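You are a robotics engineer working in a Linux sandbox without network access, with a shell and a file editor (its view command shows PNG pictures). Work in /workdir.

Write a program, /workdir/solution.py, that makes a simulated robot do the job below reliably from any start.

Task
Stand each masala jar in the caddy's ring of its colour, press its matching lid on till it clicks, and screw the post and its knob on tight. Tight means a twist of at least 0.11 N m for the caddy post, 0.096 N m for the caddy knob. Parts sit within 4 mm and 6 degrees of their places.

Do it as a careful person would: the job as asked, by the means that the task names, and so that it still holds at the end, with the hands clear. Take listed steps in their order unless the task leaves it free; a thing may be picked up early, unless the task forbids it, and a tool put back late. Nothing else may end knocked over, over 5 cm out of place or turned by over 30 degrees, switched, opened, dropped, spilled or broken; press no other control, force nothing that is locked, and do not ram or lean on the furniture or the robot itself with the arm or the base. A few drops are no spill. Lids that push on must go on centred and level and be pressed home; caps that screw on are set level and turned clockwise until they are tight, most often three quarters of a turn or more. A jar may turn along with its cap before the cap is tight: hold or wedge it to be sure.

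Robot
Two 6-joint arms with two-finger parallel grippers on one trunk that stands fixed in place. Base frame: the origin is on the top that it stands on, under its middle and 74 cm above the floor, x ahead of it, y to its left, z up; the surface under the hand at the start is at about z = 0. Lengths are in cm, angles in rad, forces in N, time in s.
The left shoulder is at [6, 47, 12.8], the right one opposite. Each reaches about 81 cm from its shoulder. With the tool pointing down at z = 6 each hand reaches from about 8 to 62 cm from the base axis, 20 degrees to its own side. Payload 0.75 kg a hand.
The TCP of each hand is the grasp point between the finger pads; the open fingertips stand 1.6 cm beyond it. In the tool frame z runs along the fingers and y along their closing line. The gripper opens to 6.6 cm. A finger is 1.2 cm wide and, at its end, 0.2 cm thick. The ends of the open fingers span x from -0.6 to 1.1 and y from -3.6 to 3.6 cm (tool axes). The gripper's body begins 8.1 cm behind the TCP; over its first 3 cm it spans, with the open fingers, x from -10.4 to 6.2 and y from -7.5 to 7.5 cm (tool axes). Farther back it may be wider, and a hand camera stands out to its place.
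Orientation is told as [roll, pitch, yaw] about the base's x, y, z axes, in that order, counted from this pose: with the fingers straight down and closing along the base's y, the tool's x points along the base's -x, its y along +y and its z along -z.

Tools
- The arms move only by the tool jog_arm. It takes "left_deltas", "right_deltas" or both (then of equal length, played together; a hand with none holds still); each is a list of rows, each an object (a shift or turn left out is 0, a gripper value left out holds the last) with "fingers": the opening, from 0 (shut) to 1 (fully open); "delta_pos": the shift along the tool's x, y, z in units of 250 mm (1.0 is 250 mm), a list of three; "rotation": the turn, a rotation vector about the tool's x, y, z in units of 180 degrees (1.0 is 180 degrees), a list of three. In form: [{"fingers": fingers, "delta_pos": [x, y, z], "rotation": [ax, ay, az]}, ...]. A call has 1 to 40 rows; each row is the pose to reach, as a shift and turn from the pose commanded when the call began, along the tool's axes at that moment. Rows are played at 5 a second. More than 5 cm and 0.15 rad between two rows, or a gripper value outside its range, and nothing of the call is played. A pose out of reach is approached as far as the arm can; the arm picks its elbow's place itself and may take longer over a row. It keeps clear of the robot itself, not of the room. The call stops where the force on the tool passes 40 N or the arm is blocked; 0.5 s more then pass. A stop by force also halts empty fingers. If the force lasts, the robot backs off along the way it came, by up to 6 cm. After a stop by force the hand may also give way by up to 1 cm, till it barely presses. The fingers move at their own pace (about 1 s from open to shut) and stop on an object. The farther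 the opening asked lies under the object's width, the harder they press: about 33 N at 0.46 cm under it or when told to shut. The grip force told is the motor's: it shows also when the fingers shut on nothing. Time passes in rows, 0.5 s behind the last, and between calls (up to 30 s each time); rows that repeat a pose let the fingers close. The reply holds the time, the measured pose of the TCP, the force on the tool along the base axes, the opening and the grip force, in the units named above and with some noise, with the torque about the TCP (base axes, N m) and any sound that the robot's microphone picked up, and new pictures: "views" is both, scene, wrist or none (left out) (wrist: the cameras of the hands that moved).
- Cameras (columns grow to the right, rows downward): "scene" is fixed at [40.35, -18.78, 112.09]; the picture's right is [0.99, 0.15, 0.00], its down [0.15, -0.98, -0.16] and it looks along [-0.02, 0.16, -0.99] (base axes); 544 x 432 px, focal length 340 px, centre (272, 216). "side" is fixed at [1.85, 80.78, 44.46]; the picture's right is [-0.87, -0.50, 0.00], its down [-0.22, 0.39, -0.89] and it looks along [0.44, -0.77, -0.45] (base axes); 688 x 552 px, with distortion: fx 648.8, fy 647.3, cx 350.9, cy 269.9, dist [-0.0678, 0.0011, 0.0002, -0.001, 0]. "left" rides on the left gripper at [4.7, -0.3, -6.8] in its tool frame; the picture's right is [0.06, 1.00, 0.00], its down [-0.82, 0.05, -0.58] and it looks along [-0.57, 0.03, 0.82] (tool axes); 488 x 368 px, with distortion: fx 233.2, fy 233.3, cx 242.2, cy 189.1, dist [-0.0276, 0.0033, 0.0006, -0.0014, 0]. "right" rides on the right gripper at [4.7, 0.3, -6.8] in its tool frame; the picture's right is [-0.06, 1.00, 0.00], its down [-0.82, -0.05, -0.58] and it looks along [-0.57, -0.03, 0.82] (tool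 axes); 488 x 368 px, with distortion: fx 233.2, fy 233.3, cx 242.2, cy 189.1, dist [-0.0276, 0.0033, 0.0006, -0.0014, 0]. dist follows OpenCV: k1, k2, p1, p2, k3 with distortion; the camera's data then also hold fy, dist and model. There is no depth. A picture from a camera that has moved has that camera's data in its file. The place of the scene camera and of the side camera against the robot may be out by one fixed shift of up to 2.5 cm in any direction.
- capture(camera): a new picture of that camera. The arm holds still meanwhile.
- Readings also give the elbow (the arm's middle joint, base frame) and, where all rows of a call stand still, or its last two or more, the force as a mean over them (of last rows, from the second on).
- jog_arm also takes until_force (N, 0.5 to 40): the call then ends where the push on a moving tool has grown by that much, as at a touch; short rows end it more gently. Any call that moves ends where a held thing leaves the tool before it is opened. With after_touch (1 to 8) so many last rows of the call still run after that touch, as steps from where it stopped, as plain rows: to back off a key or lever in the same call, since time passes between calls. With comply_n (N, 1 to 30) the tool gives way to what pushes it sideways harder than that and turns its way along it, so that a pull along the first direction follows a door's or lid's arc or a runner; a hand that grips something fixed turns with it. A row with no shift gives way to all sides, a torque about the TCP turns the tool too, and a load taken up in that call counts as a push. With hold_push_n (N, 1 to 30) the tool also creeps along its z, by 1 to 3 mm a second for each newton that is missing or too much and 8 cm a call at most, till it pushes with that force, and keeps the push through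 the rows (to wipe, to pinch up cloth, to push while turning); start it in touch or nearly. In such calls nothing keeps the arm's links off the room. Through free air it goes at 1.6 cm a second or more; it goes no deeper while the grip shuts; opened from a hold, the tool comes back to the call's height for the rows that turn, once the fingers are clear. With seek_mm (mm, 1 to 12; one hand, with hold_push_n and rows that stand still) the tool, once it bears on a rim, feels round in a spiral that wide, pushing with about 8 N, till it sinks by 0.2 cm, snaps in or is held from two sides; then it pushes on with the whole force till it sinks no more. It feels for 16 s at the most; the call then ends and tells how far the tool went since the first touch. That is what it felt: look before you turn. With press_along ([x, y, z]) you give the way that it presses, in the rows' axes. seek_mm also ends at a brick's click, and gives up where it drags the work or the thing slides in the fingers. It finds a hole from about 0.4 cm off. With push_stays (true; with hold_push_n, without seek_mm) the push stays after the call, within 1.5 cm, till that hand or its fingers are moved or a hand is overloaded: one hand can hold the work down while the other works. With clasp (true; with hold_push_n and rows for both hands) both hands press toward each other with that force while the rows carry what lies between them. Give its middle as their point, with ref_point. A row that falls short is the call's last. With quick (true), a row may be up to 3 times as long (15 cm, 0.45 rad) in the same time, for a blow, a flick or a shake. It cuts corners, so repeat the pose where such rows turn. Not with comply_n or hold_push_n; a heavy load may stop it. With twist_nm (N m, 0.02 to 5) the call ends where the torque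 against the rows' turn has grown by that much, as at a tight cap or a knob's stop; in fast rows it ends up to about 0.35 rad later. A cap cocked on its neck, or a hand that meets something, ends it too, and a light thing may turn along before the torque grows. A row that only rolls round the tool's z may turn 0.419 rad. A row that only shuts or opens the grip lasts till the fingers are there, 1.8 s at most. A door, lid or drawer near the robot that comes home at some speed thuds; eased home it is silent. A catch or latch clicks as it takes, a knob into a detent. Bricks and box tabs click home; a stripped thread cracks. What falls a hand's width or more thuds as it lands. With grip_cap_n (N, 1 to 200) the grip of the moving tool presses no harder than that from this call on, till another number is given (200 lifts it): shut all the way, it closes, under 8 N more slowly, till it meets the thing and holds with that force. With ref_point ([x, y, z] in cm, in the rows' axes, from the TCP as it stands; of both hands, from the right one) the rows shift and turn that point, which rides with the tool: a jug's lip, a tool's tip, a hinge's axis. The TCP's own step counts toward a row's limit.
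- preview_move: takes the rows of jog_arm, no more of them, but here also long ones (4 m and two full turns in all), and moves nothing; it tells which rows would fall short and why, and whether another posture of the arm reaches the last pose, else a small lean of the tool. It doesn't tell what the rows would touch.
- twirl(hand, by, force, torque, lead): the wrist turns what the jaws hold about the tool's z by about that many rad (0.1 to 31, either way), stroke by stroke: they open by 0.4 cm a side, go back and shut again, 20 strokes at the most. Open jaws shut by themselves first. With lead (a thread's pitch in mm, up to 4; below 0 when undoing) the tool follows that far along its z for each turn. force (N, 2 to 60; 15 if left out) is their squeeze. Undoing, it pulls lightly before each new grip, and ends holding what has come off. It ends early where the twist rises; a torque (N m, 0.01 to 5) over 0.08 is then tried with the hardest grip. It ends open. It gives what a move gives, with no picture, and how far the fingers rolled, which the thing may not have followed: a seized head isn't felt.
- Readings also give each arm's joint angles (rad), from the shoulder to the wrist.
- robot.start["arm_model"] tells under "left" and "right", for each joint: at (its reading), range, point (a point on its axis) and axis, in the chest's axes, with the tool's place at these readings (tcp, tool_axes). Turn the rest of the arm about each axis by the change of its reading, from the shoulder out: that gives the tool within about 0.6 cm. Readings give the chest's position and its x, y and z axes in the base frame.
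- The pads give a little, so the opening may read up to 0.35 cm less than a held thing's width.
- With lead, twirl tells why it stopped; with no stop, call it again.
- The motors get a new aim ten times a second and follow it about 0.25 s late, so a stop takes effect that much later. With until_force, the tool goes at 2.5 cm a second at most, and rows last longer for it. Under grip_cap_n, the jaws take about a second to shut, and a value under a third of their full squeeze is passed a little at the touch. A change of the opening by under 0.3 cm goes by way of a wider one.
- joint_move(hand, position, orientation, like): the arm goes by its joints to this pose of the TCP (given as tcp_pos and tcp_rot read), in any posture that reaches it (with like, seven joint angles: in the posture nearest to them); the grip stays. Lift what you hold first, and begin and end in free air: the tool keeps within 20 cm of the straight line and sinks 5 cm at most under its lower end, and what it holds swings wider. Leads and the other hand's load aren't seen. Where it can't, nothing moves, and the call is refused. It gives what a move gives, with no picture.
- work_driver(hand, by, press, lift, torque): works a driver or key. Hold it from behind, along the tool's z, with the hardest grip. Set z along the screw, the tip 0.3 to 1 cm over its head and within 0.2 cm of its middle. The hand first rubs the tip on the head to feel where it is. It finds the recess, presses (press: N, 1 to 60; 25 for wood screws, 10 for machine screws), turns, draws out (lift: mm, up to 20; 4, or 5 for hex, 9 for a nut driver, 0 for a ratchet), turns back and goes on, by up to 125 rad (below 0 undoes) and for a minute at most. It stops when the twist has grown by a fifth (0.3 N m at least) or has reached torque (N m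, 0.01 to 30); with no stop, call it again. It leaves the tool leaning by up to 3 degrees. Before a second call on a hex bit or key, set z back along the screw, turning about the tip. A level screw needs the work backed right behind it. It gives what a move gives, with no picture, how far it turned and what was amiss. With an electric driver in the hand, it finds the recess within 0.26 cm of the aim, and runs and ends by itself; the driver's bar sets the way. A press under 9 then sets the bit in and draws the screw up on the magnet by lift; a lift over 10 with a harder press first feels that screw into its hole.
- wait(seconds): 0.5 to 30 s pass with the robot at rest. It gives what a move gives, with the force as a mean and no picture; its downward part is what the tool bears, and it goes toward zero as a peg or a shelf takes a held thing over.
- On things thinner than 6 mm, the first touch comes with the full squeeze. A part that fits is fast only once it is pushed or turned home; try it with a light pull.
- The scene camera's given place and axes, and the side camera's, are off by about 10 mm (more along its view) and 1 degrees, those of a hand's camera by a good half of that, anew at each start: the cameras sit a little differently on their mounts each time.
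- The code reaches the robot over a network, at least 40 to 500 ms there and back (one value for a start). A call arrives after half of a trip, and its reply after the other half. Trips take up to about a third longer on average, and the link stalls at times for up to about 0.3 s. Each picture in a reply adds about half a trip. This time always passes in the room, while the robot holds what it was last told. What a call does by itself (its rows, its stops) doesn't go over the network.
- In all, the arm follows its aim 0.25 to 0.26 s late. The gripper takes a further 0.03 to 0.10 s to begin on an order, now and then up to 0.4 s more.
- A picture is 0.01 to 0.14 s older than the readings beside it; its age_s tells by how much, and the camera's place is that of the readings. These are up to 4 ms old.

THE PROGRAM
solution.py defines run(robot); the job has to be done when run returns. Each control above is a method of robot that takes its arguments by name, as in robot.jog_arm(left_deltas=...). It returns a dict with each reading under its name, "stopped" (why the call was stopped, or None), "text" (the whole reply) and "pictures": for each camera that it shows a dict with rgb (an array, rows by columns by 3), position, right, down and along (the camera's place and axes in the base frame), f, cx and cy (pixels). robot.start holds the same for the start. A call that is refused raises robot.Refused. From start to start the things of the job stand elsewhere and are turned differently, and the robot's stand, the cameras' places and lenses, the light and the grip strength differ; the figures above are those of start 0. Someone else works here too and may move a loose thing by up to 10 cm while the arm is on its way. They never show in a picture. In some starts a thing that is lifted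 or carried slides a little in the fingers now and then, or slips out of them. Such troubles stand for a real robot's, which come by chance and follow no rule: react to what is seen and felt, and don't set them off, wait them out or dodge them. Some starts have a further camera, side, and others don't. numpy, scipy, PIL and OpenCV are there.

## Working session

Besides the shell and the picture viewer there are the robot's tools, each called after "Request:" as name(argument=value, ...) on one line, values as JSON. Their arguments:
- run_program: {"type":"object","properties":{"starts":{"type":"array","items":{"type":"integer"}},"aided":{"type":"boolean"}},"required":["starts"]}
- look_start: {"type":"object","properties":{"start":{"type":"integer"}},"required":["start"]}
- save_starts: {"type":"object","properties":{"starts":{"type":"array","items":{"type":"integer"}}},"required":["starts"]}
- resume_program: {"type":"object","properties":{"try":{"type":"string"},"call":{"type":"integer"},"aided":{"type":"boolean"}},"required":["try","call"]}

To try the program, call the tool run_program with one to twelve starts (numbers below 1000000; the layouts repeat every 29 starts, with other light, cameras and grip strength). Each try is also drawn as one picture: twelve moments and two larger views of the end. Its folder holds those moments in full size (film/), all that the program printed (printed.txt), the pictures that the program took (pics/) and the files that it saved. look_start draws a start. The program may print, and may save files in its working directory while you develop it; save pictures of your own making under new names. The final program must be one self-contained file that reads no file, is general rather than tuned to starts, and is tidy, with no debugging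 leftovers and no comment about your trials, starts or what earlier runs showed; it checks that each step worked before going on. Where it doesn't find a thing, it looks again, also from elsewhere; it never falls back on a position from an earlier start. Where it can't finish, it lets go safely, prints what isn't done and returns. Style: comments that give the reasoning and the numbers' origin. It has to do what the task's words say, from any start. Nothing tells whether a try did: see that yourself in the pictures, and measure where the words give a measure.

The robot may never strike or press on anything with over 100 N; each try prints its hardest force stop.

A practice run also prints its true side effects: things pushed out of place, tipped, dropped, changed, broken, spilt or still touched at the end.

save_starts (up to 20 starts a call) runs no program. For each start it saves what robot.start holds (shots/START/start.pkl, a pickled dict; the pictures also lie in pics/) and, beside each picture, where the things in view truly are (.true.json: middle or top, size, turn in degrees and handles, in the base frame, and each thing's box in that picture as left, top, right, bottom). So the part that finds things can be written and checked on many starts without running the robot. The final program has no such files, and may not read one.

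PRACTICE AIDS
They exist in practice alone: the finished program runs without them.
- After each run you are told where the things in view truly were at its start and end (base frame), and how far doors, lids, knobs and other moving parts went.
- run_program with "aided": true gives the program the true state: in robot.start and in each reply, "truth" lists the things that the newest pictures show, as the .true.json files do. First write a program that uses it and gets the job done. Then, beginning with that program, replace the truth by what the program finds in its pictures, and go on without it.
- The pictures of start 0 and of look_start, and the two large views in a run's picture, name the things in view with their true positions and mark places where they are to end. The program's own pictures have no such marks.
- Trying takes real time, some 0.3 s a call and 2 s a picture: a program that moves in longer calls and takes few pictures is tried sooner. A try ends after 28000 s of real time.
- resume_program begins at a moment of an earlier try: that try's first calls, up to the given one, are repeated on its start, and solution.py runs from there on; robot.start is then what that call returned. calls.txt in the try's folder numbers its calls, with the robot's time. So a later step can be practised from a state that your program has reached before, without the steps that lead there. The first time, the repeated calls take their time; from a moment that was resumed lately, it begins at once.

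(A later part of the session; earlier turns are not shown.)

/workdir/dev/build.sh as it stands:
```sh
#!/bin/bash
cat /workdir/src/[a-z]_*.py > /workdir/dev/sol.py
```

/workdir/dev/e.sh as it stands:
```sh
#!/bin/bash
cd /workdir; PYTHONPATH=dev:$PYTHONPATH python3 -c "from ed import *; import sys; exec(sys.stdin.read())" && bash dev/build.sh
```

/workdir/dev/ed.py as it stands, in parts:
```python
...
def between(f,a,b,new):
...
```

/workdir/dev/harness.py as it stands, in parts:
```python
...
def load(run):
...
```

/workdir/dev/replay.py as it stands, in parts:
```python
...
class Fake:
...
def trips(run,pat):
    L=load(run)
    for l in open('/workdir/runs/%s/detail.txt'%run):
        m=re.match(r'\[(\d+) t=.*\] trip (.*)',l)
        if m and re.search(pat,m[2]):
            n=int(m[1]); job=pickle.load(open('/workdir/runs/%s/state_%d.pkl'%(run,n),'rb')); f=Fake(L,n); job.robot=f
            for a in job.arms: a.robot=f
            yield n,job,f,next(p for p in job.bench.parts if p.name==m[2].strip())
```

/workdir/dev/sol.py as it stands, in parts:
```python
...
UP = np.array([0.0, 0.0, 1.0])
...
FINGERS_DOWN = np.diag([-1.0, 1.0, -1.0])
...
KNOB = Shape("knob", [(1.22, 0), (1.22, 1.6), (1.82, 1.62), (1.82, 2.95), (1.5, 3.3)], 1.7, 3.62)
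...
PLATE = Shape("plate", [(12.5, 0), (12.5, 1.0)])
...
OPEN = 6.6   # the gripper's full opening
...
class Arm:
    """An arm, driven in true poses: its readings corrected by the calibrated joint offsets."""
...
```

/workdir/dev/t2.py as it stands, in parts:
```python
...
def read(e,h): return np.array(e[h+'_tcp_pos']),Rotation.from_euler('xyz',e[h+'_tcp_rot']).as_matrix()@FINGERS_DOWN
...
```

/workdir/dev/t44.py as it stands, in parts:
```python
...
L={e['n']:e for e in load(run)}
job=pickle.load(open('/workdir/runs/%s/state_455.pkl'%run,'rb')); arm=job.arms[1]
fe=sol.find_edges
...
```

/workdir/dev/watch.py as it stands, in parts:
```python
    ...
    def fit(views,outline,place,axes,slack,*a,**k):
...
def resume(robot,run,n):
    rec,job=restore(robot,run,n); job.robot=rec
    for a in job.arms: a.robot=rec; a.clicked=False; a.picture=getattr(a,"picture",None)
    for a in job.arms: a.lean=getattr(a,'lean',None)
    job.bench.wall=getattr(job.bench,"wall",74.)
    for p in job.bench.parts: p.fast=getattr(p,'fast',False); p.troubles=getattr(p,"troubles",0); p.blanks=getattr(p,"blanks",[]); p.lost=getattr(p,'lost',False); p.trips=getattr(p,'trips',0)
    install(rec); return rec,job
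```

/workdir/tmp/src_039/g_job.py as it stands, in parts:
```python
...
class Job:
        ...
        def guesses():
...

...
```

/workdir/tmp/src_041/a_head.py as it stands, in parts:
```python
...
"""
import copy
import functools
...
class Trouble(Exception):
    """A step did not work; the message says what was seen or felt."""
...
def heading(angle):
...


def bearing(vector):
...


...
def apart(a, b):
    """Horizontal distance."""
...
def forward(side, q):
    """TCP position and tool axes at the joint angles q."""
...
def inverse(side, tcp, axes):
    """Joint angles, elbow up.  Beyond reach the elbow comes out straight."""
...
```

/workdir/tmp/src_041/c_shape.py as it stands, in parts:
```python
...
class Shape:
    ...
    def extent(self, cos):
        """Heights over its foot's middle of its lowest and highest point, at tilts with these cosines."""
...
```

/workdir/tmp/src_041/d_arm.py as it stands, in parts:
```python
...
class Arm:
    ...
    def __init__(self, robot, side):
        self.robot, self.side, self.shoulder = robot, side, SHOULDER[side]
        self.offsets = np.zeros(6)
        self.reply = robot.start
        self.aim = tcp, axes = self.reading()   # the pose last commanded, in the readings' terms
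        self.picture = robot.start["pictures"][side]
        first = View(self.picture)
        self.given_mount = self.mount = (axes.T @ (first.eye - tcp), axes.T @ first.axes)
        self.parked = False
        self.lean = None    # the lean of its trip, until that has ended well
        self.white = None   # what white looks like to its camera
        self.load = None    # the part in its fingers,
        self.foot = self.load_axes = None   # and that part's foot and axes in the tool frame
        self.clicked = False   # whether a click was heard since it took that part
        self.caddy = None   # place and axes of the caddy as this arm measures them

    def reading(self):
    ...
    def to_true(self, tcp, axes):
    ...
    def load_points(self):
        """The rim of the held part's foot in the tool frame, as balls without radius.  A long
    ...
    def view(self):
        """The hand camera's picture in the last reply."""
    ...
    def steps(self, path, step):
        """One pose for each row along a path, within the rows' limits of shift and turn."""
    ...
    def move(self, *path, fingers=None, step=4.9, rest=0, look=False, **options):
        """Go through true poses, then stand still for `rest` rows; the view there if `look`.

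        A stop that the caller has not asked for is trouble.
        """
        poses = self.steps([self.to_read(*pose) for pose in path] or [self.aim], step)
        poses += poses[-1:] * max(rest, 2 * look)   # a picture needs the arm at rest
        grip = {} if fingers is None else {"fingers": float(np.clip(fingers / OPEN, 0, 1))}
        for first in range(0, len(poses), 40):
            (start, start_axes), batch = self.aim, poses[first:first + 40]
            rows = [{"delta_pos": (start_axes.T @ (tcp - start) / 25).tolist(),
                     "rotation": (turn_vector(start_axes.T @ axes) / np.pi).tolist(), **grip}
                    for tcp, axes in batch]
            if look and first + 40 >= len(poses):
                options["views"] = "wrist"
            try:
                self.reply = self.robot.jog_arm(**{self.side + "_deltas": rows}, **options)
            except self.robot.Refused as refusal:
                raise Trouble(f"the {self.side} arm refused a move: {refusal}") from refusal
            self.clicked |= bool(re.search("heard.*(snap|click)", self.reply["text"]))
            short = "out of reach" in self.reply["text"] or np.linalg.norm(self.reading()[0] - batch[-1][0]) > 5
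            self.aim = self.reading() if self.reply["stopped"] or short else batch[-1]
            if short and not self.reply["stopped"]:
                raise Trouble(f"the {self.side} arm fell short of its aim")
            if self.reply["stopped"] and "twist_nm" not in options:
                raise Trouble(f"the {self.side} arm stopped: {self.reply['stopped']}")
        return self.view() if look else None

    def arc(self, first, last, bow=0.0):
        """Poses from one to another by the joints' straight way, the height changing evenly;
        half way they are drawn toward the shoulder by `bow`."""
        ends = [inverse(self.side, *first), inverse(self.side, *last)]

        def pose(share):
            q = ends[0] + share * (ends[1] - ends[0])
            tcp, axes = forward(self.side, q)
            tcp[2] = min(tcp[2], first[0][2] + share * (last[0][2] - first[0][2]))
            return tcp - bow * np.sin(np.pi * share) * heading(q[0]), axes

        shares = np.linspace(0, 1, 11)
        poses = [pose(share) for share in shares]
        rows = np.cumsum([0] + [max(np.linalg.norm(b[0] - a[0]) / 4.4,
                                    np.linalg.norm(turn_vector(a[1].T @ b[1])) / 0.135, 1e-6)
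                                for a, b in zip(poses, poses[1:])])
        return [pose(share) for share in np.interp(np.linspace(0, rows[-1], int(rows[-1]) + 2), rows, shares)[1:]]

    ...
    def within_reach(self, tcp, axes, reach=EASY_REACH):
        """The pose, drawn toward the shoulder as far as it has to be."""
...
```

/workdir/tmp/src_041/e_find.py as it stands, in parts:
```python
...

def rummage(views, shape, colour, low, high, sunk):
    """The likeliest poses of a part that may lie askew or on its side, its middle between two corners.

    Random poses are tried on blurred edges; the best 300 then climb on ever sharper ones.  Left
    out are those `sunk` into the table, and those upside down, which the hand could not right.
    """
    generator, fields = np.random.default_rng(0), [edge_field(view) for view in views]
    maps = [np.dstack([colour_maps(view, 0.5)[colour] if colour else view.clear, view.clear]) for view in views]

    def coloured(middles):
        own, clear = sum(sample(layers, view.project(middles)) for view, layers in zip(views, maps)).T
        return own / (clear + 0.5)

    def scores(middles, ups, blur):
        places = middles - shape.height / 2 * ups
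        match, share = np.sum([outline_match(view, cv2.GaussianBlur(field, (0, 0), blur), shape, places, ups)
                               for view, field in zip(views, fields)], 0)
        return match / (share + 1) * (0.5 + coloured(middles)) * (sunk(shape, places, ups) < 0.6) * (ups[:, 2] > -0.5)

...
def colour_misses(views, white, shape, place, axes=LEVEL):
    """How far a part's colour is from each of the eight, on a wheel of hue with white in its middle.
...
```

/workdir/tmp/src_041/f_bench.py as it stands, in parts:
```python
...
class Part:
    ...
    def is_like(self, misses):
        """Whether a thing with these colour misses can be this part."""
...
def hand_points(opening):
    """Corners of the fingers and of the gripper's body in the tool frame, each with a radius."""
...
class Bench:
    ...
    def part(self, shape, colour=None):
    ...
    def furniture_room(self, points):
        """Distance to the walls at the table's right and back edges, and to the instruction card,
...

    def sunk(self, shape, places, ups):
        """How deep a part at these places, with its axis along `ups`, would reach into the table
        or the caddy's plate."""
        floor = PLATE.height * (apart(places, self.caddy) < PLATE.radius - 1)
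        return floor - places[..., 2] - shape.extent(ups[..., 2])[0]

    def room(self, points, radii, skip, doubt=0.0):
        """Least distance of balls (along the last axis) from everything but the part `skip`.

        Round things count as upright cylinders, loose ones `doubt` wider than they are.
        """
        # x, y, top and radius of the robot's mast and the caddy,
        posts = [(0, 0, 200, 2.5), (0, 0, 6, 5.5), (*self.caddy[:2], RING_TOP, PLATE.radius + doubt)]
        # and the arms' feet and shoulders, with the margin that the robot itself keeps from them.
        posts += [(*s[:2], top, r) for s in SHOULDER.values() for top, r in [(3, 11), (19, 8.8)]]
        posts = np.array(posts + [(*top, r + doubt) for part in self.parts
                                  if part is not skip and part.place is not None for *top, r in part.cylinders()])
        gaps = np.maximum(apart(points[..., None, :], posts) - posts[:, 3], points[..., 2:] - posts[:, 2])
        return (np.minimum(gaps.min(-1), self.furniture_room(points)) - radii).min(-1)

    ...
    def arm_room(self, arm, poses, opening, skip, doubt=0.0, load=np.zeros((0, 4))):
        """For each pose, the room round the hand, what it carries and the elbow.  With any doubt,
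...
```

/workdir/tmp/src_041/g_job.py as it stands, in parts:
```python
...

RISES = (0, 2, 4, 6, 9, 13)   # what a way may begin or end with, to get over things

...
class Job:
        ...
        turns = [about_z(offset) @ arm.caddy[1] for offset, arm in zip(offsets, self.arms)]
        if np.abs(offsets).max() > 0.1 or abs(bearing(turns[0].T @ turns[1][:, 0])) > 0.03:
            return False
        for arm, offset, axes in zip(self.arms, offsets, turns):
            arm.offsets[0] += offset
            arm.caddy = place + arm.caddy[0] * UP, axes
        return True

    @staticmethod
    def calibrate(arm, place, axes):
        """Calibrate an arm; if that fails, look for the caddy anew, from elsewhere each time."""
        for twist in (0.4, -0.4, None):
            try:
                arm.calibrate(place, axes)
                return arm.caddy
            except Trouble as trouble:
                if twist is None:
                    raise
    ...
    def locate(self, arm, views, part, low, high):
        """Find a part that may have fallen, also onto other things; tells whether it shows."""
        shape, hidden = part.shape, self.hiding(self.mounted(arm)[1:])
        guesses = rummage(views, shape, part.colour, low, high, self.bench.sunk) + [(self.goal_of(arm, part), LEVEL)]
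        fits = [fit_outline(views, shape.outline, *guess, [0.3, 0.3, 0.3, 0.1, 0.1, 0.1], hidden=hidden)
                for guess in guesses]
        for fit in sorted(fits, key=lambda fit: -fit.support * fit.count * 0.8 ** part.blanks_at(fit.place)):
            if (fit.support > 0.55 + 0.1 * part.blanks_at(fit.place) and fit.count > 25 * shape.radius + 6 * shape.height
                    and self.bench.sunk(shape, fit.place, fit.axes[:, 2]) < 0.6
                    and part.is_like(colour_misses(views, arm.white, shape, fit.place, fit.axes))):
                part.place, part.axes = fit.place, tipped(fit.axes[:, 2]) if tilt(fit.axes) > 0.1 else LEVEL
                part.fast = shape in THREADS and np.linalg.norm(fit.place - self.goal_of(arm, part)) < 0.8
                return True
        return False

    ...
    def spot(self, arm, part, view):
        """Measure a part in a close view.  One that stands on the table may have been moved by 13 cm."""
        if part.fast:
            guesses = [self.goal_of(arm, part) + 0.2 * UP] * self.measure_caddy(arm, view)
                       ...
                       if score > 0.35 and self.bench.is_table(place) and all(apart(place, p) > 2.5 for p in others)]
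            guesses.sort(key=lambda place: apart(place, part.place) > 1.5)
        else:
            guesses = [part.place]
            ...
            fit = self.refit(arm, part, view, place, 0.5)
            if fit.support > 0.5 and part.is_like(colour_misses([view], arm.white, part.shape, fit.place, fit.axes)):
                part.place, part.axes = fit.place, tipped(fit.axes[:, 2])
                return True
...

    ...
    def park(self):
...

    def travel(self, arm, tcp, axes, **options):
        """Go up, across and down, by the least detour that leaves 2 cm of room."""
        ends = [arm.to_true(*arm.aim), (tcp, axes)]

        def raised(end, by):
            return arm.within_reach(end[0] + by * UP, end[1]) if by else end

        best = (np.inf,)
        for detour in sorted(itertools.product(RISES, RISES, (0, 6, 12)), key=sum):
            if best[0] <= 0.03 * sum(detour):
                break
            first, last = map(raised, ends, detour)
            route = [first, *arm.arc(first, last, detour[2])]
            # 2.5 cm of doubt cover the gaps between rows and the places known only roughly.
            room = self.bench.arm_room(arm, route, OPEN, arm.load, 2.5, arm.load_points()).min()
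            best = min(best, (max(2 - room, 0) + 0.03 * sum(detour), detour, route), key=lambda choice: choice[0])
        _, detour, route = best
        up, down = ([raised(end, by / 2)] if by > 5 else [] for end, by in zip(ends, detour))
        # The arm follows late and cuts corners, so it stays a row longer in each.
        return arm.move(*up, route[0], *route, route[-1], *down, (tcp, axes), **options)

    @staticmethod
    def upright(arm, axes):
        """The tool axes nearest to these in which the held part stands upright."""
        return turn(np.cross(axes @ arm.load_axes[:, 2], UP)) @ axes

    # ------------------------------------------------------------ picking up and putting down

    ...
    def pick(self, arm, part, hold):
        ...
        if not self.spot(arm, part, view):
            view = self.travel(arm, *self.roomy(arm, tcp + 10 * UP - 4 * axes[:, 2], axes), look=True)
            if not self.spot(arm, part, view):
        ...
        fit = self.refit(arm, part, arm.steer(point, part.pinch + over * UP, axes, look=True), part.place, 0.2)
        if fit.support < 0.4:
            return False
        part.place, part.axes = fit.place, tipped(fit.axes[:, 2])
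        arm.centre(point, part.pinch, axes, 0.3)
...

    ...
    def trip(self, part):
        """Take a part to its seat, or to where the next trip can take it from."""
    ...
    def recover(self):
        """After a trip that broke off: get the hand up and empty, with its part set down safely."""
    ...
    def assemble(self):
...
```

```bash
cd /workdir; dev/e.sh <<'EOF'
between(D,'''            short = "out of reach" in self.reply["text"]''','''        return self.view() if look else None''',
'''            short = np.linalg.norm(self.reading()[0] - batch[-1][0]) > 5
            self.aim = self.reading() if self.reply["stopped"] or short else batch[-1]
            self.adrift |= bool(self.reply["stopped"]) or short or "out of reach" in self.reply["text"]
            if short and not self.reply["stopped"]:
                raise Trouble(f"the {self.side} arm fell short of its aim")
            if self.reply["stopped"] and "twist_nm" not in options:
                raise Trouble(f"the {self.side} arm stopped: {self.reply['stopped']}")
''')
sub(D,'''    def arc(self, first, last, bow=0.0):''','''    def anchor(self):
        """Rows count from the pose last commanded, which after a stop is known only roughly, and
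        0.05 rad there are 2 cm across the table.  A joint move, in free air, sets it outright."""
        tcp, axes = self.aim
        with contextlib.suppress(self.robot.Refused):   # it is tried again before the next travel
            self.reply = self.robot.joint_move(
                hand=self.side, position=tcp.tolist(), like=self.reply[self.side + "_joint angles"],
                orientation=Rotation.from_matrix(axes @ FINGERS_DOWN).as_euler("xyz").tolist())
            self.adrift = False

    def arc(self, first, last, bow=0.0):''')
sub(D,'''        self.picture = robot.start["pictures"][side]''','''        self.adrift = False                     # whether that is in doubt
        self.picture = robot.start["pictures"][side]''')
sub(A,"import copy","import contextlib\nimport copy")
sub(G,'''        ends = [arm.to_true(*arm.aim), (tcp, axes)]
''','''        if arm.adrift:
            arm.anchor()
        ends = [arm.to_true(*arm.aim), (tcp, axes)]
''')
between(F,"    def sunk(self, shape, places, ups):","    def room(self, points",
'''    def could_rest(self, shape, places, ups):
        """Whether a part could rest at these places with its axis along `ups`, within 6 mm: on
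        the table, a tray or the caddy, and neither in them nor in the card, whose pictures mislead."""
        lowest, off = places[..., 2] + shape.extent(ups[..., 2])[0], apart(places, self.caddy) - PLATE.radius
        return ((lowest > PLATE.height * (off < -1) - 0.6) & ((lowest < 1.2) | (off < shape.radius))
                & (self.furniture_room(places + shape.height / 2 * ups) > 0))

''')
sub(E,"def rummage(views, shape, colour, low, high, sunk):","def rummage(views, shape, colour, low, high, could_rest):")
sub(E,"    out are those `sunk` into the table, and those upside down, which the hand could not right.","    out are those in which it could not rest, and those upside down, which the hand could not right.")
sub(E,"        return match / (share + 1) * (0.5 + coloured(middles)) * (sunk(shape, places, ups) < 0.6) * (ups[:, 2] > -0.5)",
"        return match / (share + 1) * (0.5 + coloured(middles)) * (could_rest(shape, places, ups) & (ups[:, 2] > -0.5))")
sub(G,"self.bench.sunk) +","self.bench.could_rest) +")
sub(G,"self.bench.sunk(shape, fit.place, fit.axes[:, 2]) < 0.6","self.bench.could_rest(shape, fit.place, fit.axes[:, 2])")
sub(G,'''            guesses.sort(key=lambda place: apart(place, part.place) > 1.5)
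''','''            guesses = sorted([*guesses, part.place], key=lambda place: apart(place, part.place) > 1.5)
''')
sub(G,'''            if fit.support > 0.5 and part.is_like(colour_misses([view], arm.white, part.shape, fit.place, fit.axes)):
''','''            # In the card's shadow, only half of the black knob's outline shows.
            if (fit.support > (0.38 if part.shape is KNOB else 0.5) and fit.count > 25
                    and part.is_like(colour_misses([view], arm.white, part.shape, fit.place, fit.axes))):
''')
sub(G,"tcp + 10 * UP - 4 * axes[:, 2], axes), look=True)","tcp - 13 * axes[:, 2], axes), look=True)")
sub(G,'''        if fit.support < 0.4:
            return False
        part.place, part.axes''','''        if fit.support < 0.33:
            return False
        part.place, part.axes''')
EOF
python3 - <<'EOF'
import re
s=open('/workdir/dev/watch.py').read()
s=s.replace("for a in job.arms: a.lean=getattr(a,'lean',None)","for a in job.arms: a.lean=getattr(a,'lean',None); a.adrift=getattr(a,'adrift',False)")
open('/workdir/dev/watch.py','w').write(s)
s=open('/workdir/dev/replay.py').read()
s=s.replace("for a in job.arms: a.robot=f","for a in job.arms: a.robot=f; a.adrift=False")
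open('/workdir/dev/replay.py','w').write(s)
EOF
cat > solution.py <<'EOF'
import sys; sys.path.insert(0,'/workdir/dev')
from watch import *
def run(robot):
    rec,job=resume(robot,'041_start147',455)
    job.arms[1].adrift=True
    job.assemble(); job.recover(); job.park()
    print([p.name for p in job.bench.parts if p.seat is None])
EOF
grep -h "fit refit" runs/041_start1{48,20,22}/detail.txt | sed 's/.*sup \([0-9.]*\) n \([0-9]*\).*/\1 \2/' | sort -n | head -12 | tr '\n' ';'
```

```text
0.02 2;0.14 5;0.15 6;0.17 11;0.24 12;0.37 24;0.44 29;0.52 28;0.56 30;0.56 30;0.56 30;0.56 35;
```

Request:
resume_program(try="041_start147", call=455)

```text
start 147: the program crashed; ended at 1198 s after 158 calls; force stops 0; side effects: none; picture: runs/042_start147/film.png
truly, at the start (base frame, cm): spice caddy middle [39.6, -6.5, 1.5], turned -90.0 degrees; masala jar middle [14.7, -20.1, 3.2], turned -104.0 degrees; masala jar middle [39.0, 17.3, 3.6], turned 126.0 degrees; masala jar middle [38.3, 31.9, 3.6], turned 75.0 degrees; masala jar middle [41.3, -37.5, 3.6], turned 57.0 degrees; masala jar middle [41.0, 47.6, 3.2], turned 117.0 degrees; masala jar middle [26.1, -60.6, 3.2], turned 83.0 degrees; masala jar middle [16.1, 25.9, 3.2], turned 73.0 degrees; masala jar middle [46.9, -25.5, 3.6], turned -170.0 degrees; masala jar lid middle [27.3, 24.0, 1.9], turned -90.0 degrees; masala jar lid middle [38.7, -56.3, 1.5], turned -84.0 degrees; masala jar lid middle [27.9, -26.9, 1.9], turned 13.0 degrees; masala jar lid middle [25.2, 43.0, 1.5], turned -15.0 degrees; masala jar lid middle [30.8, -38.3, 1.9], turned -154.0 degrees; masala jar lid middle [27.3, 33.5, 1.9], turned -90.0 degrees; masala jar lid middle [38.3, -26.1, 1.9], turned 91.0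 degrees
truly, at the end (base frame, cm): spice caddy middle [39.5, -6.4, 1.5], turned -90.0 degrees; masala jar middle [44.6, -4.6, 5.4], turned -116.0 degrees; masala jar middle [43.1, -10.2, 5.4], turned 114.0 degrees; masala jar middle [25.0, -23.1, 3.1], turned -72.0 degrees; masala jar middle [1.0, -20.1, 2.9], turned 14.0 degrees; masala jar middle [30.4, -6.5, 4.4], turned 27.0 degrees; masala jar middle [33.1, 0.0, 4.4], turned 66.0 degrees; masala jar middle [39.4, 2.5, 4.4], turned 87.0 degrees; masala jar middle [46.4, 0.8, 5.0], turned -169.0 degrees; masala jar lid middle [40.8, -2.8, 5.2], turned -112.0 degrees; masala jar lid middle [39.5, -8.8, 3.9], turned -133.0 degrees; masala jar lid middle [24.5, -28.6, 1.7], turned 163.0 degrees; masala jar lid middle [1.8, -24.1, 3.3], turned 179.0 degrees; masala jar lid middle [30.4, -6.5, 8.6], turned -118.0 degrees; masala jar lid middle [33.1, 0.0, 8.6], turned -118.0 degrees; masala jar lid middle [39.4, 2.5, 8.6], turned 117.0 degrees
Trying again: the caddy is not to be seen.
Trying again: the caddy is not to be seen.
Trying again: the caddy is not to be seen.
Trying again: the caddy is not to be seen.
Trying again: the caddy is not to be seen.
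Trying again: the caddy is not to be seen.
Trying again: the caddy is not to be seen.
Trying again: the caddy is not to be seen.
Traceback (most recent call last):
  File "solution.py", line 6, in run
    job.assemble(); job.recover(); job.park()
                                   ~~~~~~~~^^
  File "/workdir/dev/sol.py", line 1353, in park
    self.use(None)
    ~~~~~~~~^^^^^^
  File "/workdir/dev/sol.py", line 1349, in use
    self.travel(other, *self.parking(other))
    ~~~~~~~~~~~^^^^^^^^^^^^^^^^^^^^^^^^^^^^^
  File "/workdir/dev/sol.py", line 1383, in travel
    return arm.move(*up, route[0], *route, route[-1], *down, (tcp, axes), **options)
           ~~~~~~~~^^^^^^^^^^^^^^^^^^^^^^^^^^^^^^^^^^^^^^^^^^^^^^^^^^^^^^^^^^^^^^^^^
  File "/workdir/dev/sol.py", line 611, in move
    raise Trouble(f"the {self.side} arm stopped: {self.reply['stopped']}")
sol.Trouble: the right arm stopped: stopped in row 12 (right hand): the arm was blocked (hand on something outside); the commanded pose is now the measured one
```

```bash
cd /workdir; head -40 runs/042_start147/detail.txt | cut -c1-170; head -14 runs/042_start147/replies.txt | cut -c1-420; head -5 runs/042_start147/calls.txt | cut -c1-200; wc -l runs/042_start147/calls.txt
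```

```text
[455 t=816.2] recover
[455 t=816.2] trip knob
[455 t=816.2] plan knob
  plan right lean 0.70 yaws 1.31 1.71 from [ 65.647 -31.081   0.2  ] wait [16.    -0.167  0.   ]
[455 t=816.2] pick right knob 
  [457] fit refit: d [ 0.122  0.486 -0.326] turn [-0.  0.  0.] sup 0.47 n 35 sd [0.155 0.43  0.312]
  [459] steer r 0.23 t -0.04 z 0.27 ang 0.009 F [1.0, 0.2, 1.8]
  [459] fit refit: d [-0.008  0.104 -0.015] turn [-0.  0. -0.] sup 0.49 n 36 sd [0.072 0.192 0.115]
  [460] steer r 0.07 t -0.14 z 0.14 ang 0.008 F [0.3, -0.1, 1.1]
  [461] steer r 0.06 t -0.11 z -0.04 ang 0.005 F [0.1, -0.5, 2.3]
  width 3.6 grip 32.8
[462 t=830.0] put_down right  
  [463] load: d [ 0.014  0.019 -0.015] turn [-0.  0.  0.] foot [0.98  0.019 2.344] at [15.677 -0.147  3.1  ]
  [464] steer r -0.09 t -0.05 z -0.19 ang 0.005 F [-0.3, -0.3, 2.2]
  [465] steer r 0.02 t -0.07 z 0.02 ang 0.005 F [-0.2, 0.2, 1.7]
  [466] steer r 0.05 t 0.01 z 0.24 ang 0.006 F [0.4, -0.6, 3.7]
  [468] fit refit: d [ 0.031  0.029 -0.024] turn [-0.  0. -0.] sup 0.47 n 37 sd [0.052 0.163 0.053]
[468 t=841.1] recover
[468 t=841.1] trip knob
[468 t=841.1] plan knob
  plan right lean 0.00 yaws 1.36 0.89 from [15.794 -0.31   0.176] wait None
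[468 t=841.1] pick right knob 
  [469] fit refit: d [-0.055  0.037  0.042] turn [ 0.  0. -0.] sup 0.76 n 41 sd [0.095 0.159 0.453]
  [471] steer r -0.09 t 0.04 z 0.09 ang 0.008 F [0.4, 0.3, 2.2]
  [471] fit refit: d [-0.044 -0.024 -0.037] turn [ 0. -0.  0.] sup 0.57 n 31 sd [0.072 0.129 0.239]
  [472] steer r 0.05 t -0.04 z 0.11 ang 0.010 F [0.1, 0.9, 0.7]
  [473] steer r -0.07 t -0.03 z -0.05 ang 0.010 F [-0.3, 1.0, 1.7]
  width 3.62 grip 32.3
[474 t=852.9] bring_over right 
  [475] load: d [0.    0.012 0.063] turn [ 0.  0. -0.] foot [-0.076  0.012  2.87 ] at [40.763 -5.079 15.021]
  [475] fit fit_caddy: d [-0.172  0.118 -0.036] turn [-0.    0.   -0.22] sup 0.19 n 126 sd [0.139 0.142 0.19 ]
  [475] fit fit_caddy: d [-0.523 -0.47  -0.051] turn [-0.     0.    -0.188] sup 0.19 n 123 sd [0.186 0.154 0.204]
  [475] fit fit_caddy: d [ 0.171 -0.48  -0.049] turn [-0.     0.    -0.237] sup 0.20 n 128 sd [0.181 0.141 0.202]
  [475] fit fit_caddy: d [ 0.53   0.121 -0.036] turn [ 0.    -0.    -0.204] sup 0.19 n 123 sd [0.145 0.138 0.191]
  [475] fit fit_caddy: d [ 0.164  0.735 -0.054] turn [-0.     0.    -0.273] sup 0.18 n 120 sd [0.185 0.142 0.206]
  [475] fit fit_caddy: d [-0.513  0.726 -0.027] turn [-0.     0.    -0.167] sup 0.18 n 119 sd [0.19  0.155 0.203]
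  [475] fit fit_caddy: d [-0.584  0.436 -0.044] turn [-0.    -0.     2.427] sup 0.15 n 95 sd [0.193 0.19  0.207]
  [475] fit fit_caddy: d [-0.154  0.336 -0.068] turn [-0.     0.     1.664] sup 0.35 n 79 sd [0.254 0.216 0.236]
  [475] fit fit_caddy: d [-0.524 -0.263 -0.045] turn [0.    0.    1.417] sup 0.35 n 80 sd [0.274 0.238 0.235]
  [475] fit fit_caddy: d [ 0.188 -0.252 -0.104] turn [-0.     0.     1.743] sup 0.35 n 82 sd [0.273 0.229 0.233]
455 t=816.2  start {} | [39.52, -7.37, 22.05] [-0.007, -0.054, 2.754] F[-6.0, -6.9, -3.7] T[0.12, 0.03, 0.02] w3.55 g0.0 | 
456 t=818.7 pick joint_move {'hand': 'right', 'position': [39.609256119569956, -7.168129055316362, 21.534569397919547], 'like': [0.848, 0.698, 0.0, 0.529, 0.056, 1.923, -1.888], 'orientation': [-2.9562830647034133e-05, -0.05460208830280844, 2.7337951192516288]} | [39.66, -7.22, 21.16] [0.006, -0.057, 2.739] F[0.5, 0.9, 2.5] T[-0.07, 0.1, 0.03] w3.55 g0.0 | 
457 t=824.0 pick jog_arm {'right_deltas': 21, 'views': 'wrist'} | [64.21, -36.74, 10.7] [0.054, -0.742, 1.253] F[1.1, -0.4, 1.9] T[-0.06, 0.14, 0.11] w6.58 g0.2 | 
458 t=825.1 pick jog_arm {'right_deltas': 2} | [65.34, -32.63, 6.99] [0.075, -0.736, 1.246] F[-8.2, 0.0, 0.5] T[-0.03, 0.08, 0.11] w6.58 g0.0 | 
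459 t=826.3 pick jog_arm {'right_deltas': 3, 'views': 'wrist'} | [66.13, -32.9, 6.58] [0.038, -0.749, 1.253] F[1.0, 0.2, 1.8] T[-0.03, 0.11, 0.1] w6.58 g0.1 | 
460 t=827.3 pick jog_arm {'right_deltas': 2} | [66.05, -32.93, 4.05] [0.036, -0.749, 1.257] F[0.3, -0.1, 1.1] T[-0.05, 0.05, 0.09] w6.58 g0.0 | 
461 t=828.1 pick jog_arm {'right_deltas': 1} | [66.05, -32.91, 3.27] [0.04, -0.75, 1.253] F[0.1, -0.5, 2.3] T[-0.07, 0.11, 0.12] w6.58 g0.1 | 
462 t=830.0 pick jog_arm {'right_deltas': 1} | [66.07, -32.87, 3.12] [0.042, -0.756, 1.246] F[-2.4, 0.5, 4.1] T[0.0, -0.06, -0.06] w3.6 g32.8 | 
463 t=835.5 put_down jog_arm {'right_deltas': 23, 'views': 'wrist'} | [16.72, -1.05, 5.86] [0.078, -0.705, 1.618] F[-1.1, 0.4, 2.1] T[-0.07, 0.03, 0.13] w3.6 g32.1 | heard: pop
464 t=836.8 put_down jog_arm {'right_deltas': 2} | [16.82, -1.08, 3.63] [0.072, -0.724, 1.614] F[-0.3, -0.3, 2.2] T[0.0, 0.08, 0.11] w3.6 g32.8 | 
465 t=837.5 put_down jog_arm {'right_deltas': 1} | [16.91, -1.05, 3.06] [0.072, -0.726, 1.613] F[-0.2, 0.2, 1.7] T[-0.04, 0.05, 0.12] w3.6 g32.8 | 
466 t=838.3 put_down jog_arm {'right_deltas': 1} | [16.92, -1.0, 2.94] [0.072, -0.731, 1.612] F[0.4, -0.6, 3.7] T[-0.01, 0.1, 0.14] w3.6 g32.4 | 
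467 t=839.8 put_down jog_arm {'right_deltas': 3, 'views': 'wrist'} | [17.0, -1.12, 2.61] [0.064, -0.729, 1.611] F[1.1, 0.2, 1.8] T[0.0, 0.1, 0.13] w6.41 g0.1 | 
468 t=841.1 put_down jog_arm {'right_deltas': 3} | [16.89, -3.95, 8.46] [0.079, -0.707, 1.604] F[1.1, 3.8, -2.0] T[0.11, -0.07, -0.13] w6.41 g0.0 | 
1 2.8 s jog_arm
2 4.6 s jog_arm
3 7.2 s jog_arm
4 9.9 s jog_arm
5 12.8 s jog_arm
613 runs/042_start147/calls.txt
```

View /workdir/runs/042_start147/film.png

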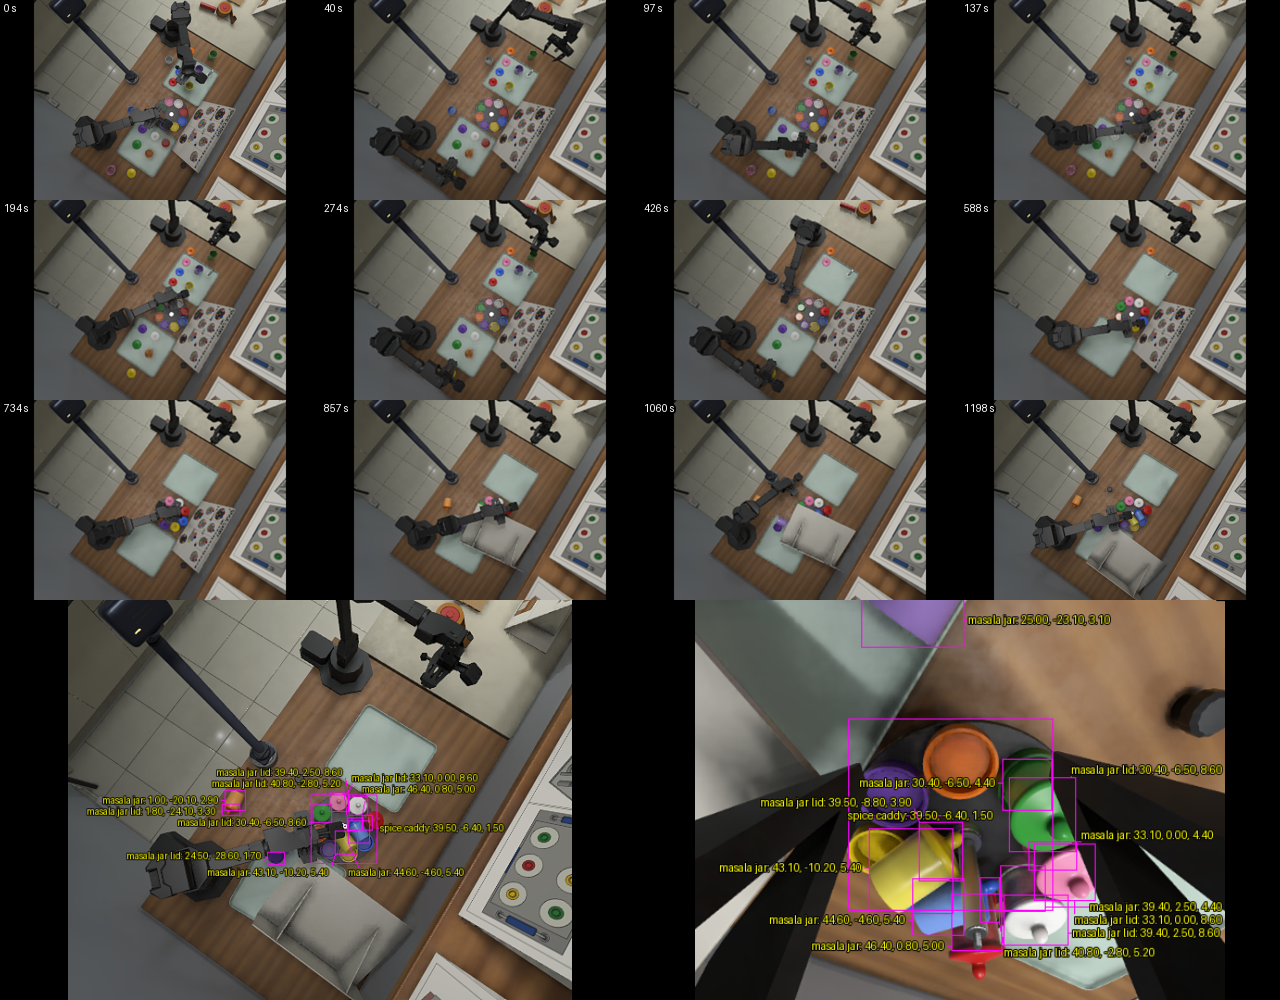

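```bash
cd /workdir; cat > dev/t45.py <<'EOF'
from replay import *
run='042_start147'
L={e['n']:e for e in load(run)}
job=pickle.load(open('/workdir/runs/%s/state_455.pkl'%run,'rb')); f=Fake(list(L.values()),456); job.robot=f
for a in job.arms: a.robot=f; a.adrift=False
arm=job.arms[1]; b=job.bench; print('wall',b.wall,'mid',b.middle)
mv=Arm.move
def move(self,*path,**k):
    if sys._getframe(1).f_code.co_name=='travel':
        P=self.steps(list(path),4.9) if 0 else path
        for p in P:
            pts=p[0]+hand_points(OPEN)[:,:3]@p[1].T
            print('   ',p[0],'room %.1f furn %.1f'%(b.arm_room(self,[p],OPEN,self.load,2.5,self.load_points())[0],b.furniture_room(pts).min()))
        print()
    return mv(self,*path,**k)
Arm.move=move
try: job.trip(b.part(KNOB))
except Exception as e: print(repr(e))
EOF
cd dev; python3 t45.py
```

```text
wall 73.67893311490498 mid [39.429 -6.167  0.013]
    [39.403 -6.21  21.356] room 6.3 furn 20.5
    [39.403 -6.21  21.356] room 6.3 furn 20.5
    [42.005 -7.759 21.175] room 6.0 furn 18.0
    [44.528 -9.47  21.061] room 5.7 furn 15.7
    [ 46.966 -11.342  21.013] room 5.9 furn 13.5
    [ 49.314 -13.375  21.031] room 7.8 furn 11.5
    [ 51.563 -15.572  21.114] room 8.8 furn 9.5
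    [ 53.705 -17.933  21.261] room 7.7 furn 7.7
    [ 55.727 -20.458  21.47 ] room 6.1 furn 6.1
    [ 57.621 -23.148  21.74 ] room 4.6 furn 4.6
    [ 59.373 -26.004  22.07 ] room 3.3 furn 3.3
    [ 60.969 -29.024  22.459] room 2.2 furn 2.2
    [ 62.394 -32.205  22.905] room 3.4 furn 3.4
    [ 63.631 -35.545  23.407] room 2.9 furn 3.6
    [ 63.631 -35.545  23.407] room 2.9 furn 3.6
    [ 64.442 -35.56   16.907] room 2.1 furn 2.8
    [ 64.442 -35.56   10.407] room 2.1 furn 2.8

    [ 66.016 -31.789   9.4  ] room 0.7 furn 1.4
    [ 66.016 -31.789  15.9  ] room 0.7 furn 1.4
    [ 66.016 -31.789  15.9  ] room 0.7 furn 1.4
    [ 63.171 -28.572  15.582] room -1.7 furn 0.0
    [ 60.146 -25.666  15.265] room -1.2 furn -1.2
    [ 56.817 -22.923  14.928] room 1.3 furn 1.3
    [ 53.419 -20.504  14.589] room 3.9 furn 3.9
    [ 49.746 -18.229  14.219] room 1.8 furn 6.7
    [ 46.054 -16.218  13.836] room 1.3 furn 9.5
    [ 42.257 -14.362  13.421] room 0.8 furn 12.3
    [ 38.373 -12.6    12.962] room 0.3 furn 15.2
    [ 34.548 -10.89   12.463] room -0.2 furn 18.0
    [30.779 -9.099 11.913] room -0.6 furn 20.6
    [27.086 -7.124 11.313] room -1.2 furn 23.2
    [23.475 -4.983 10.685] room 0.0 furn 25.7
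    [19.861 -2.837 10.054] room 1.4 furn 28.2
    [16.108 -0.941  9.427] room 2.8 furn 30.8
    [16.108 -0.941  9.427] room 2.8 furn 30.8
    [16.108 -0.941  5.427] room 0.9 furn 28.6
```

```bash
cd /workdir; rm -f /tmp/m.png; ls runs/042_start147/film runs/041_start147/pics | head -30; python3 - <<'EOF'
import sys; sys.path.insert(0,'dev')
from harness import *
import cv2
e=pickle.load(open('runs/041_start147/log0000.pkl','rb'))
print(e['pictures'].keys())
ims=[cv2.resize(p['rgb'][...,::-1],(816,648)) for k,p in e['pictures'].items() if k in('scene','side')]
cv2.imwrite('/tmp/m.png',np.hstack(ims))
EOF
```

```text
runs/041_start147/pics:
000_left.json
000_left.png
000_right.json
000_right.png
000_scene.json
000_scene.png
000_side.json
000_side.png
002_left.json
002_left.png
003_left.json
003_left.png
005_left.json
005_left.png
006_left.json
006_left.png
008_left.json
008_left.png
010_right.json
010_right.png
012_right.json
012_right.png
013_right.json
013_right.png
015_right.json
015_right.png
016_right.json
016_right.png
019_left.json
dict_keys(['scene', 'right', 'left', 'side'])
```

View /tmp/m.png

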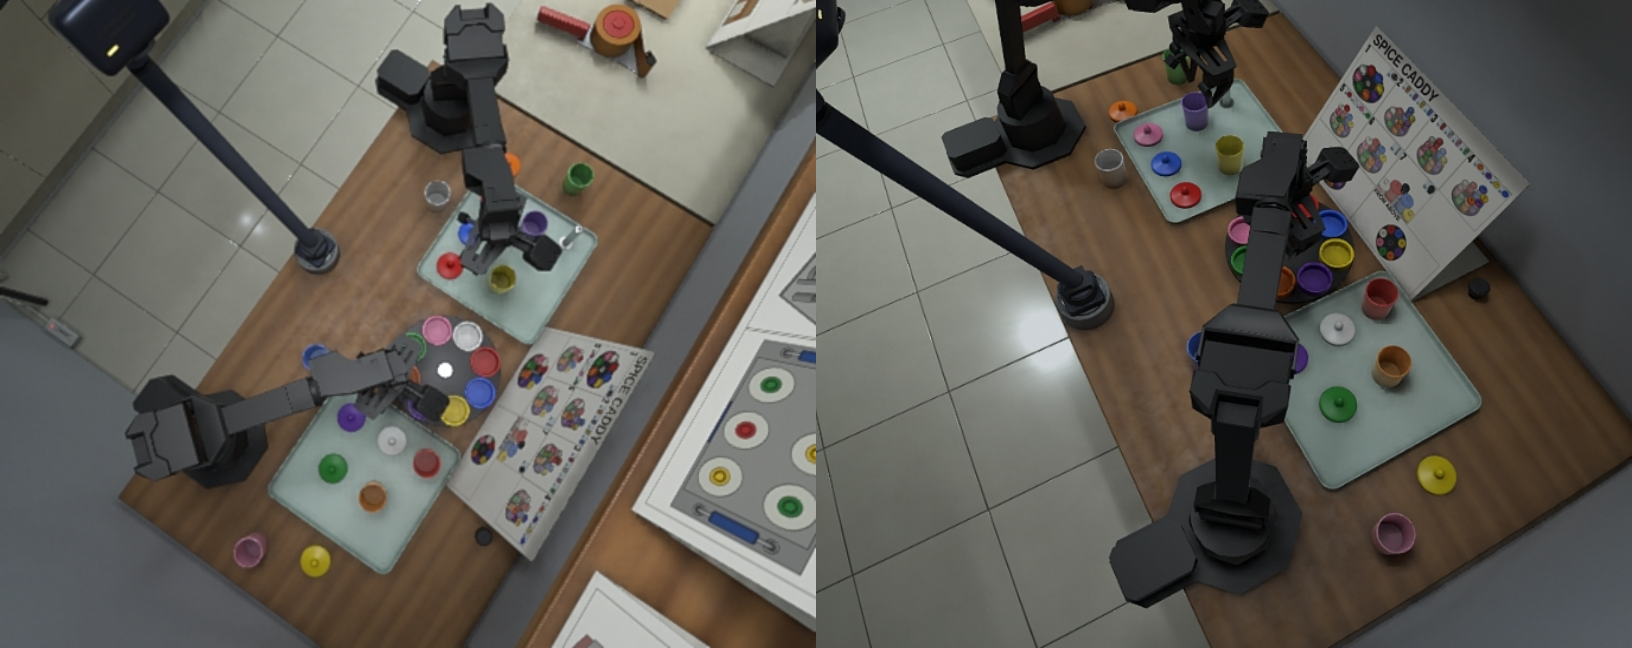

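```bash
cd /workdir; dev/e.sh <<'EOF'
between(G,"    def travel(self, arm, tcp, axes, **options):","    @staticmethod\n    def upright(",
'''    def travel(self, arm, tcp, axes, **options):
        """Go up, across and down, by the least detour that leaves 2 cm of room."""
        if arm.adrift:
            arm.anchor()
        ends = [arm.to_true(*arm.aim), (tcp, axes)]

        def corner(end, rise, draw=0):
            top, axes = arm.within_reach(end[0] + rise * UP, end[1]) if rise else end
            draw = np.clip(apart(top, arm.shoulder) - 32, 0, draw)   # nearer, the wrist runs out of bend
            return top - draw * heading(bearing(top - arm.shoulder)), axes

        best = (np.inf,)
        for detour in sorted(itertools.product(RISES, RISES, DRAWS, DRAWS), key=sum):
            if best[0] <= 0.03 * sum(detour):
                break
            first, last = map(corner, ends, detour)
            corners = [first, *(corner(*way) for way in zip(ends, detour, detour[2:]) if way[2]), last]
            # The arm follows late and cuts corners, so it stays a row longer in each.
            route = [pose for a, b in zip(corners, corners[1:]) for pose in [a, *arm.arc(a, b)]]
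            # 2.5 cm of doubt cover the gaps between rows and the places known only roughly.
            lack = np.maximum(2 - self.bench.arm_room(arm, route, OPEN, arm.load, 2.5, arm.load_points()), 0)
            best = min(best, (np.linalg.norm(lack) + 0.03 * sum(detour), detour, route), key=lambda way: way[0])
        _, detour, route = best
        up, down = ([corner(end, rise / 2)] if rise > 5 else [] for end, rise in zip(ends, detour))
        return arm.move(*up, route[0], *route, route[-1], *down, (tcp, axes), **options)

''')
sub(G,"RISES = (0, 2, 4, 6, 9, 13)   # what a way may begin or end with, to get over things",
'''# What a way may begin and end with: a rise to get over things, a draw toward the shoulder to get round the card.
RISES, DRAWS = (0, 2, 4, 6, 9, 13, 19), (0, 7, 16)''')
between(D,"    def arc(self, first, last, bow=0.0):","        ends = [inverse(self.side, *first)",
'''    def arc(self, first, last):
        """Poses from one to another by the joints' straight way, but no higher than a straight line."""
''')
sub(D,'''            q = ends[0] + share * (ends[1] - ends[0])
            tcp, axes = forward(self.side, q)
''','''            tcp, axes = forward(self.side, ends[0] + share * (ends[1] - ends[0]))
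''')
sub(D,"            return tcp - bow * np.sin(np.pi * share) * heading(q[0]), axes","            return tcp, axes")
EOF
cd dev; time python3 t45.py
```

```text
wall 73.67893311490498 mid [39.429 -6.167  0.013]
    [39.403 -6.21  21.356] room 6.3 furn 20.5
    [39.403 -6.21  21.356] room 6.3 furn 20.5
    [42.311 -8.484 20.303] room 5.1 furn 17.3
    [ 44.825 -10.849  19.38 ] room 4.6 furn 14.6
    [ 47.013 -13.271  18.575] room 6.4 furn 12.2
    [ 48.927 -15.732  17.873] room 5.6 furn 10.0
    [ 50.614 -18.233  17.259] room 5.2 furn 8.2
    [ 52.104 -20.772  16.72 ] room 6.1 furn 6.5
    [ 53.417 -23.354  16.243] room 4.7 furn 5.0
    [ 54.565 -25.982  15.816] room 3.5 furn 3.8
    [ 55.551 -28.641  15.43 ] room 2.7 furn 2.7
    [ 56.381 -31.342  15.074] room 2.1 furn 2.1
    [ 57.056 -34.097  14.736] room 5.2 furn 5.2
    [ 57.572 -36.904  14.407] room 6.6 furn 6.6
    [ 57.572 -36.904  14.407] room 6.6 furn 6.6
    [ 61.031 -36.331  14.407] room 5.5 furn 6.0
    [ 64.442 -35.56   14.407] room 2.1 furn 2.8
    [ 64.442 -35.56   14.407] room 2.1 furn 2.8
    [ 64.442 -35.56   10.407] room 2.1 furn 2.8

    [ 66.016 -31.789  12.4  ] room 0.7 furn 1.4
    [ 64.713 -31.852  21.9  ] room 1.1 furn 2.7
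    [ 64.713 -31.852  21.9  ] room 1.1 furn 2.7
    [ 61.36  -32.859  21.9  ] room 2.7 furn 4.4
    [ 57.935 -33.601  21.9  ] room 5.1 furn 5.1
    [ 57.935 -33.601  21.9  ] room 5.1 furn 5.1
    [ 56.473 -29.489  21.649] room 5.4 furn 5.4
    [ 54.64  -25.533  21.396] room 6.8 furn 6.8
    [ 52.451 -21.769  21.141] room 8.4 furn 8.4
    [ 49.922 -18.225  20.884] room 8.2 furn 10.3
    [ 47.066 -14.926  20.624] room 5.9 furn 12.5
    [ 43.916 -11.914  20.361] room 4.4 furn 14.9
    [40.498 -9.219 20.096] room 4.2 furn 17.6
    [36.84  -6.863 19.828] room 3.9 furn 20.4
    [32.961 -4.866 19.555] room 3.7 furn 23.4
    [28.909 -3.258 19.279] room 4.9 furn 26.5
    [24.723 -2.058 18.999] room 6.4 furn 29.6
    [20.442 -1.281 18.715] room 6.7 furn 32.9
    [16.108 -0.941 18.427] room 7.1 furn 36.0
    [16.108 -0.941 18.427] room 7.1 furn 36.0
    [16.108 -0.941 11.927] room 4.4 furn 32.3
    [16.108 -0.941  5.427] room 0.9 furn 28.6

real	0m5.440s
user	0m5.568s
sys	0m0.183s
```

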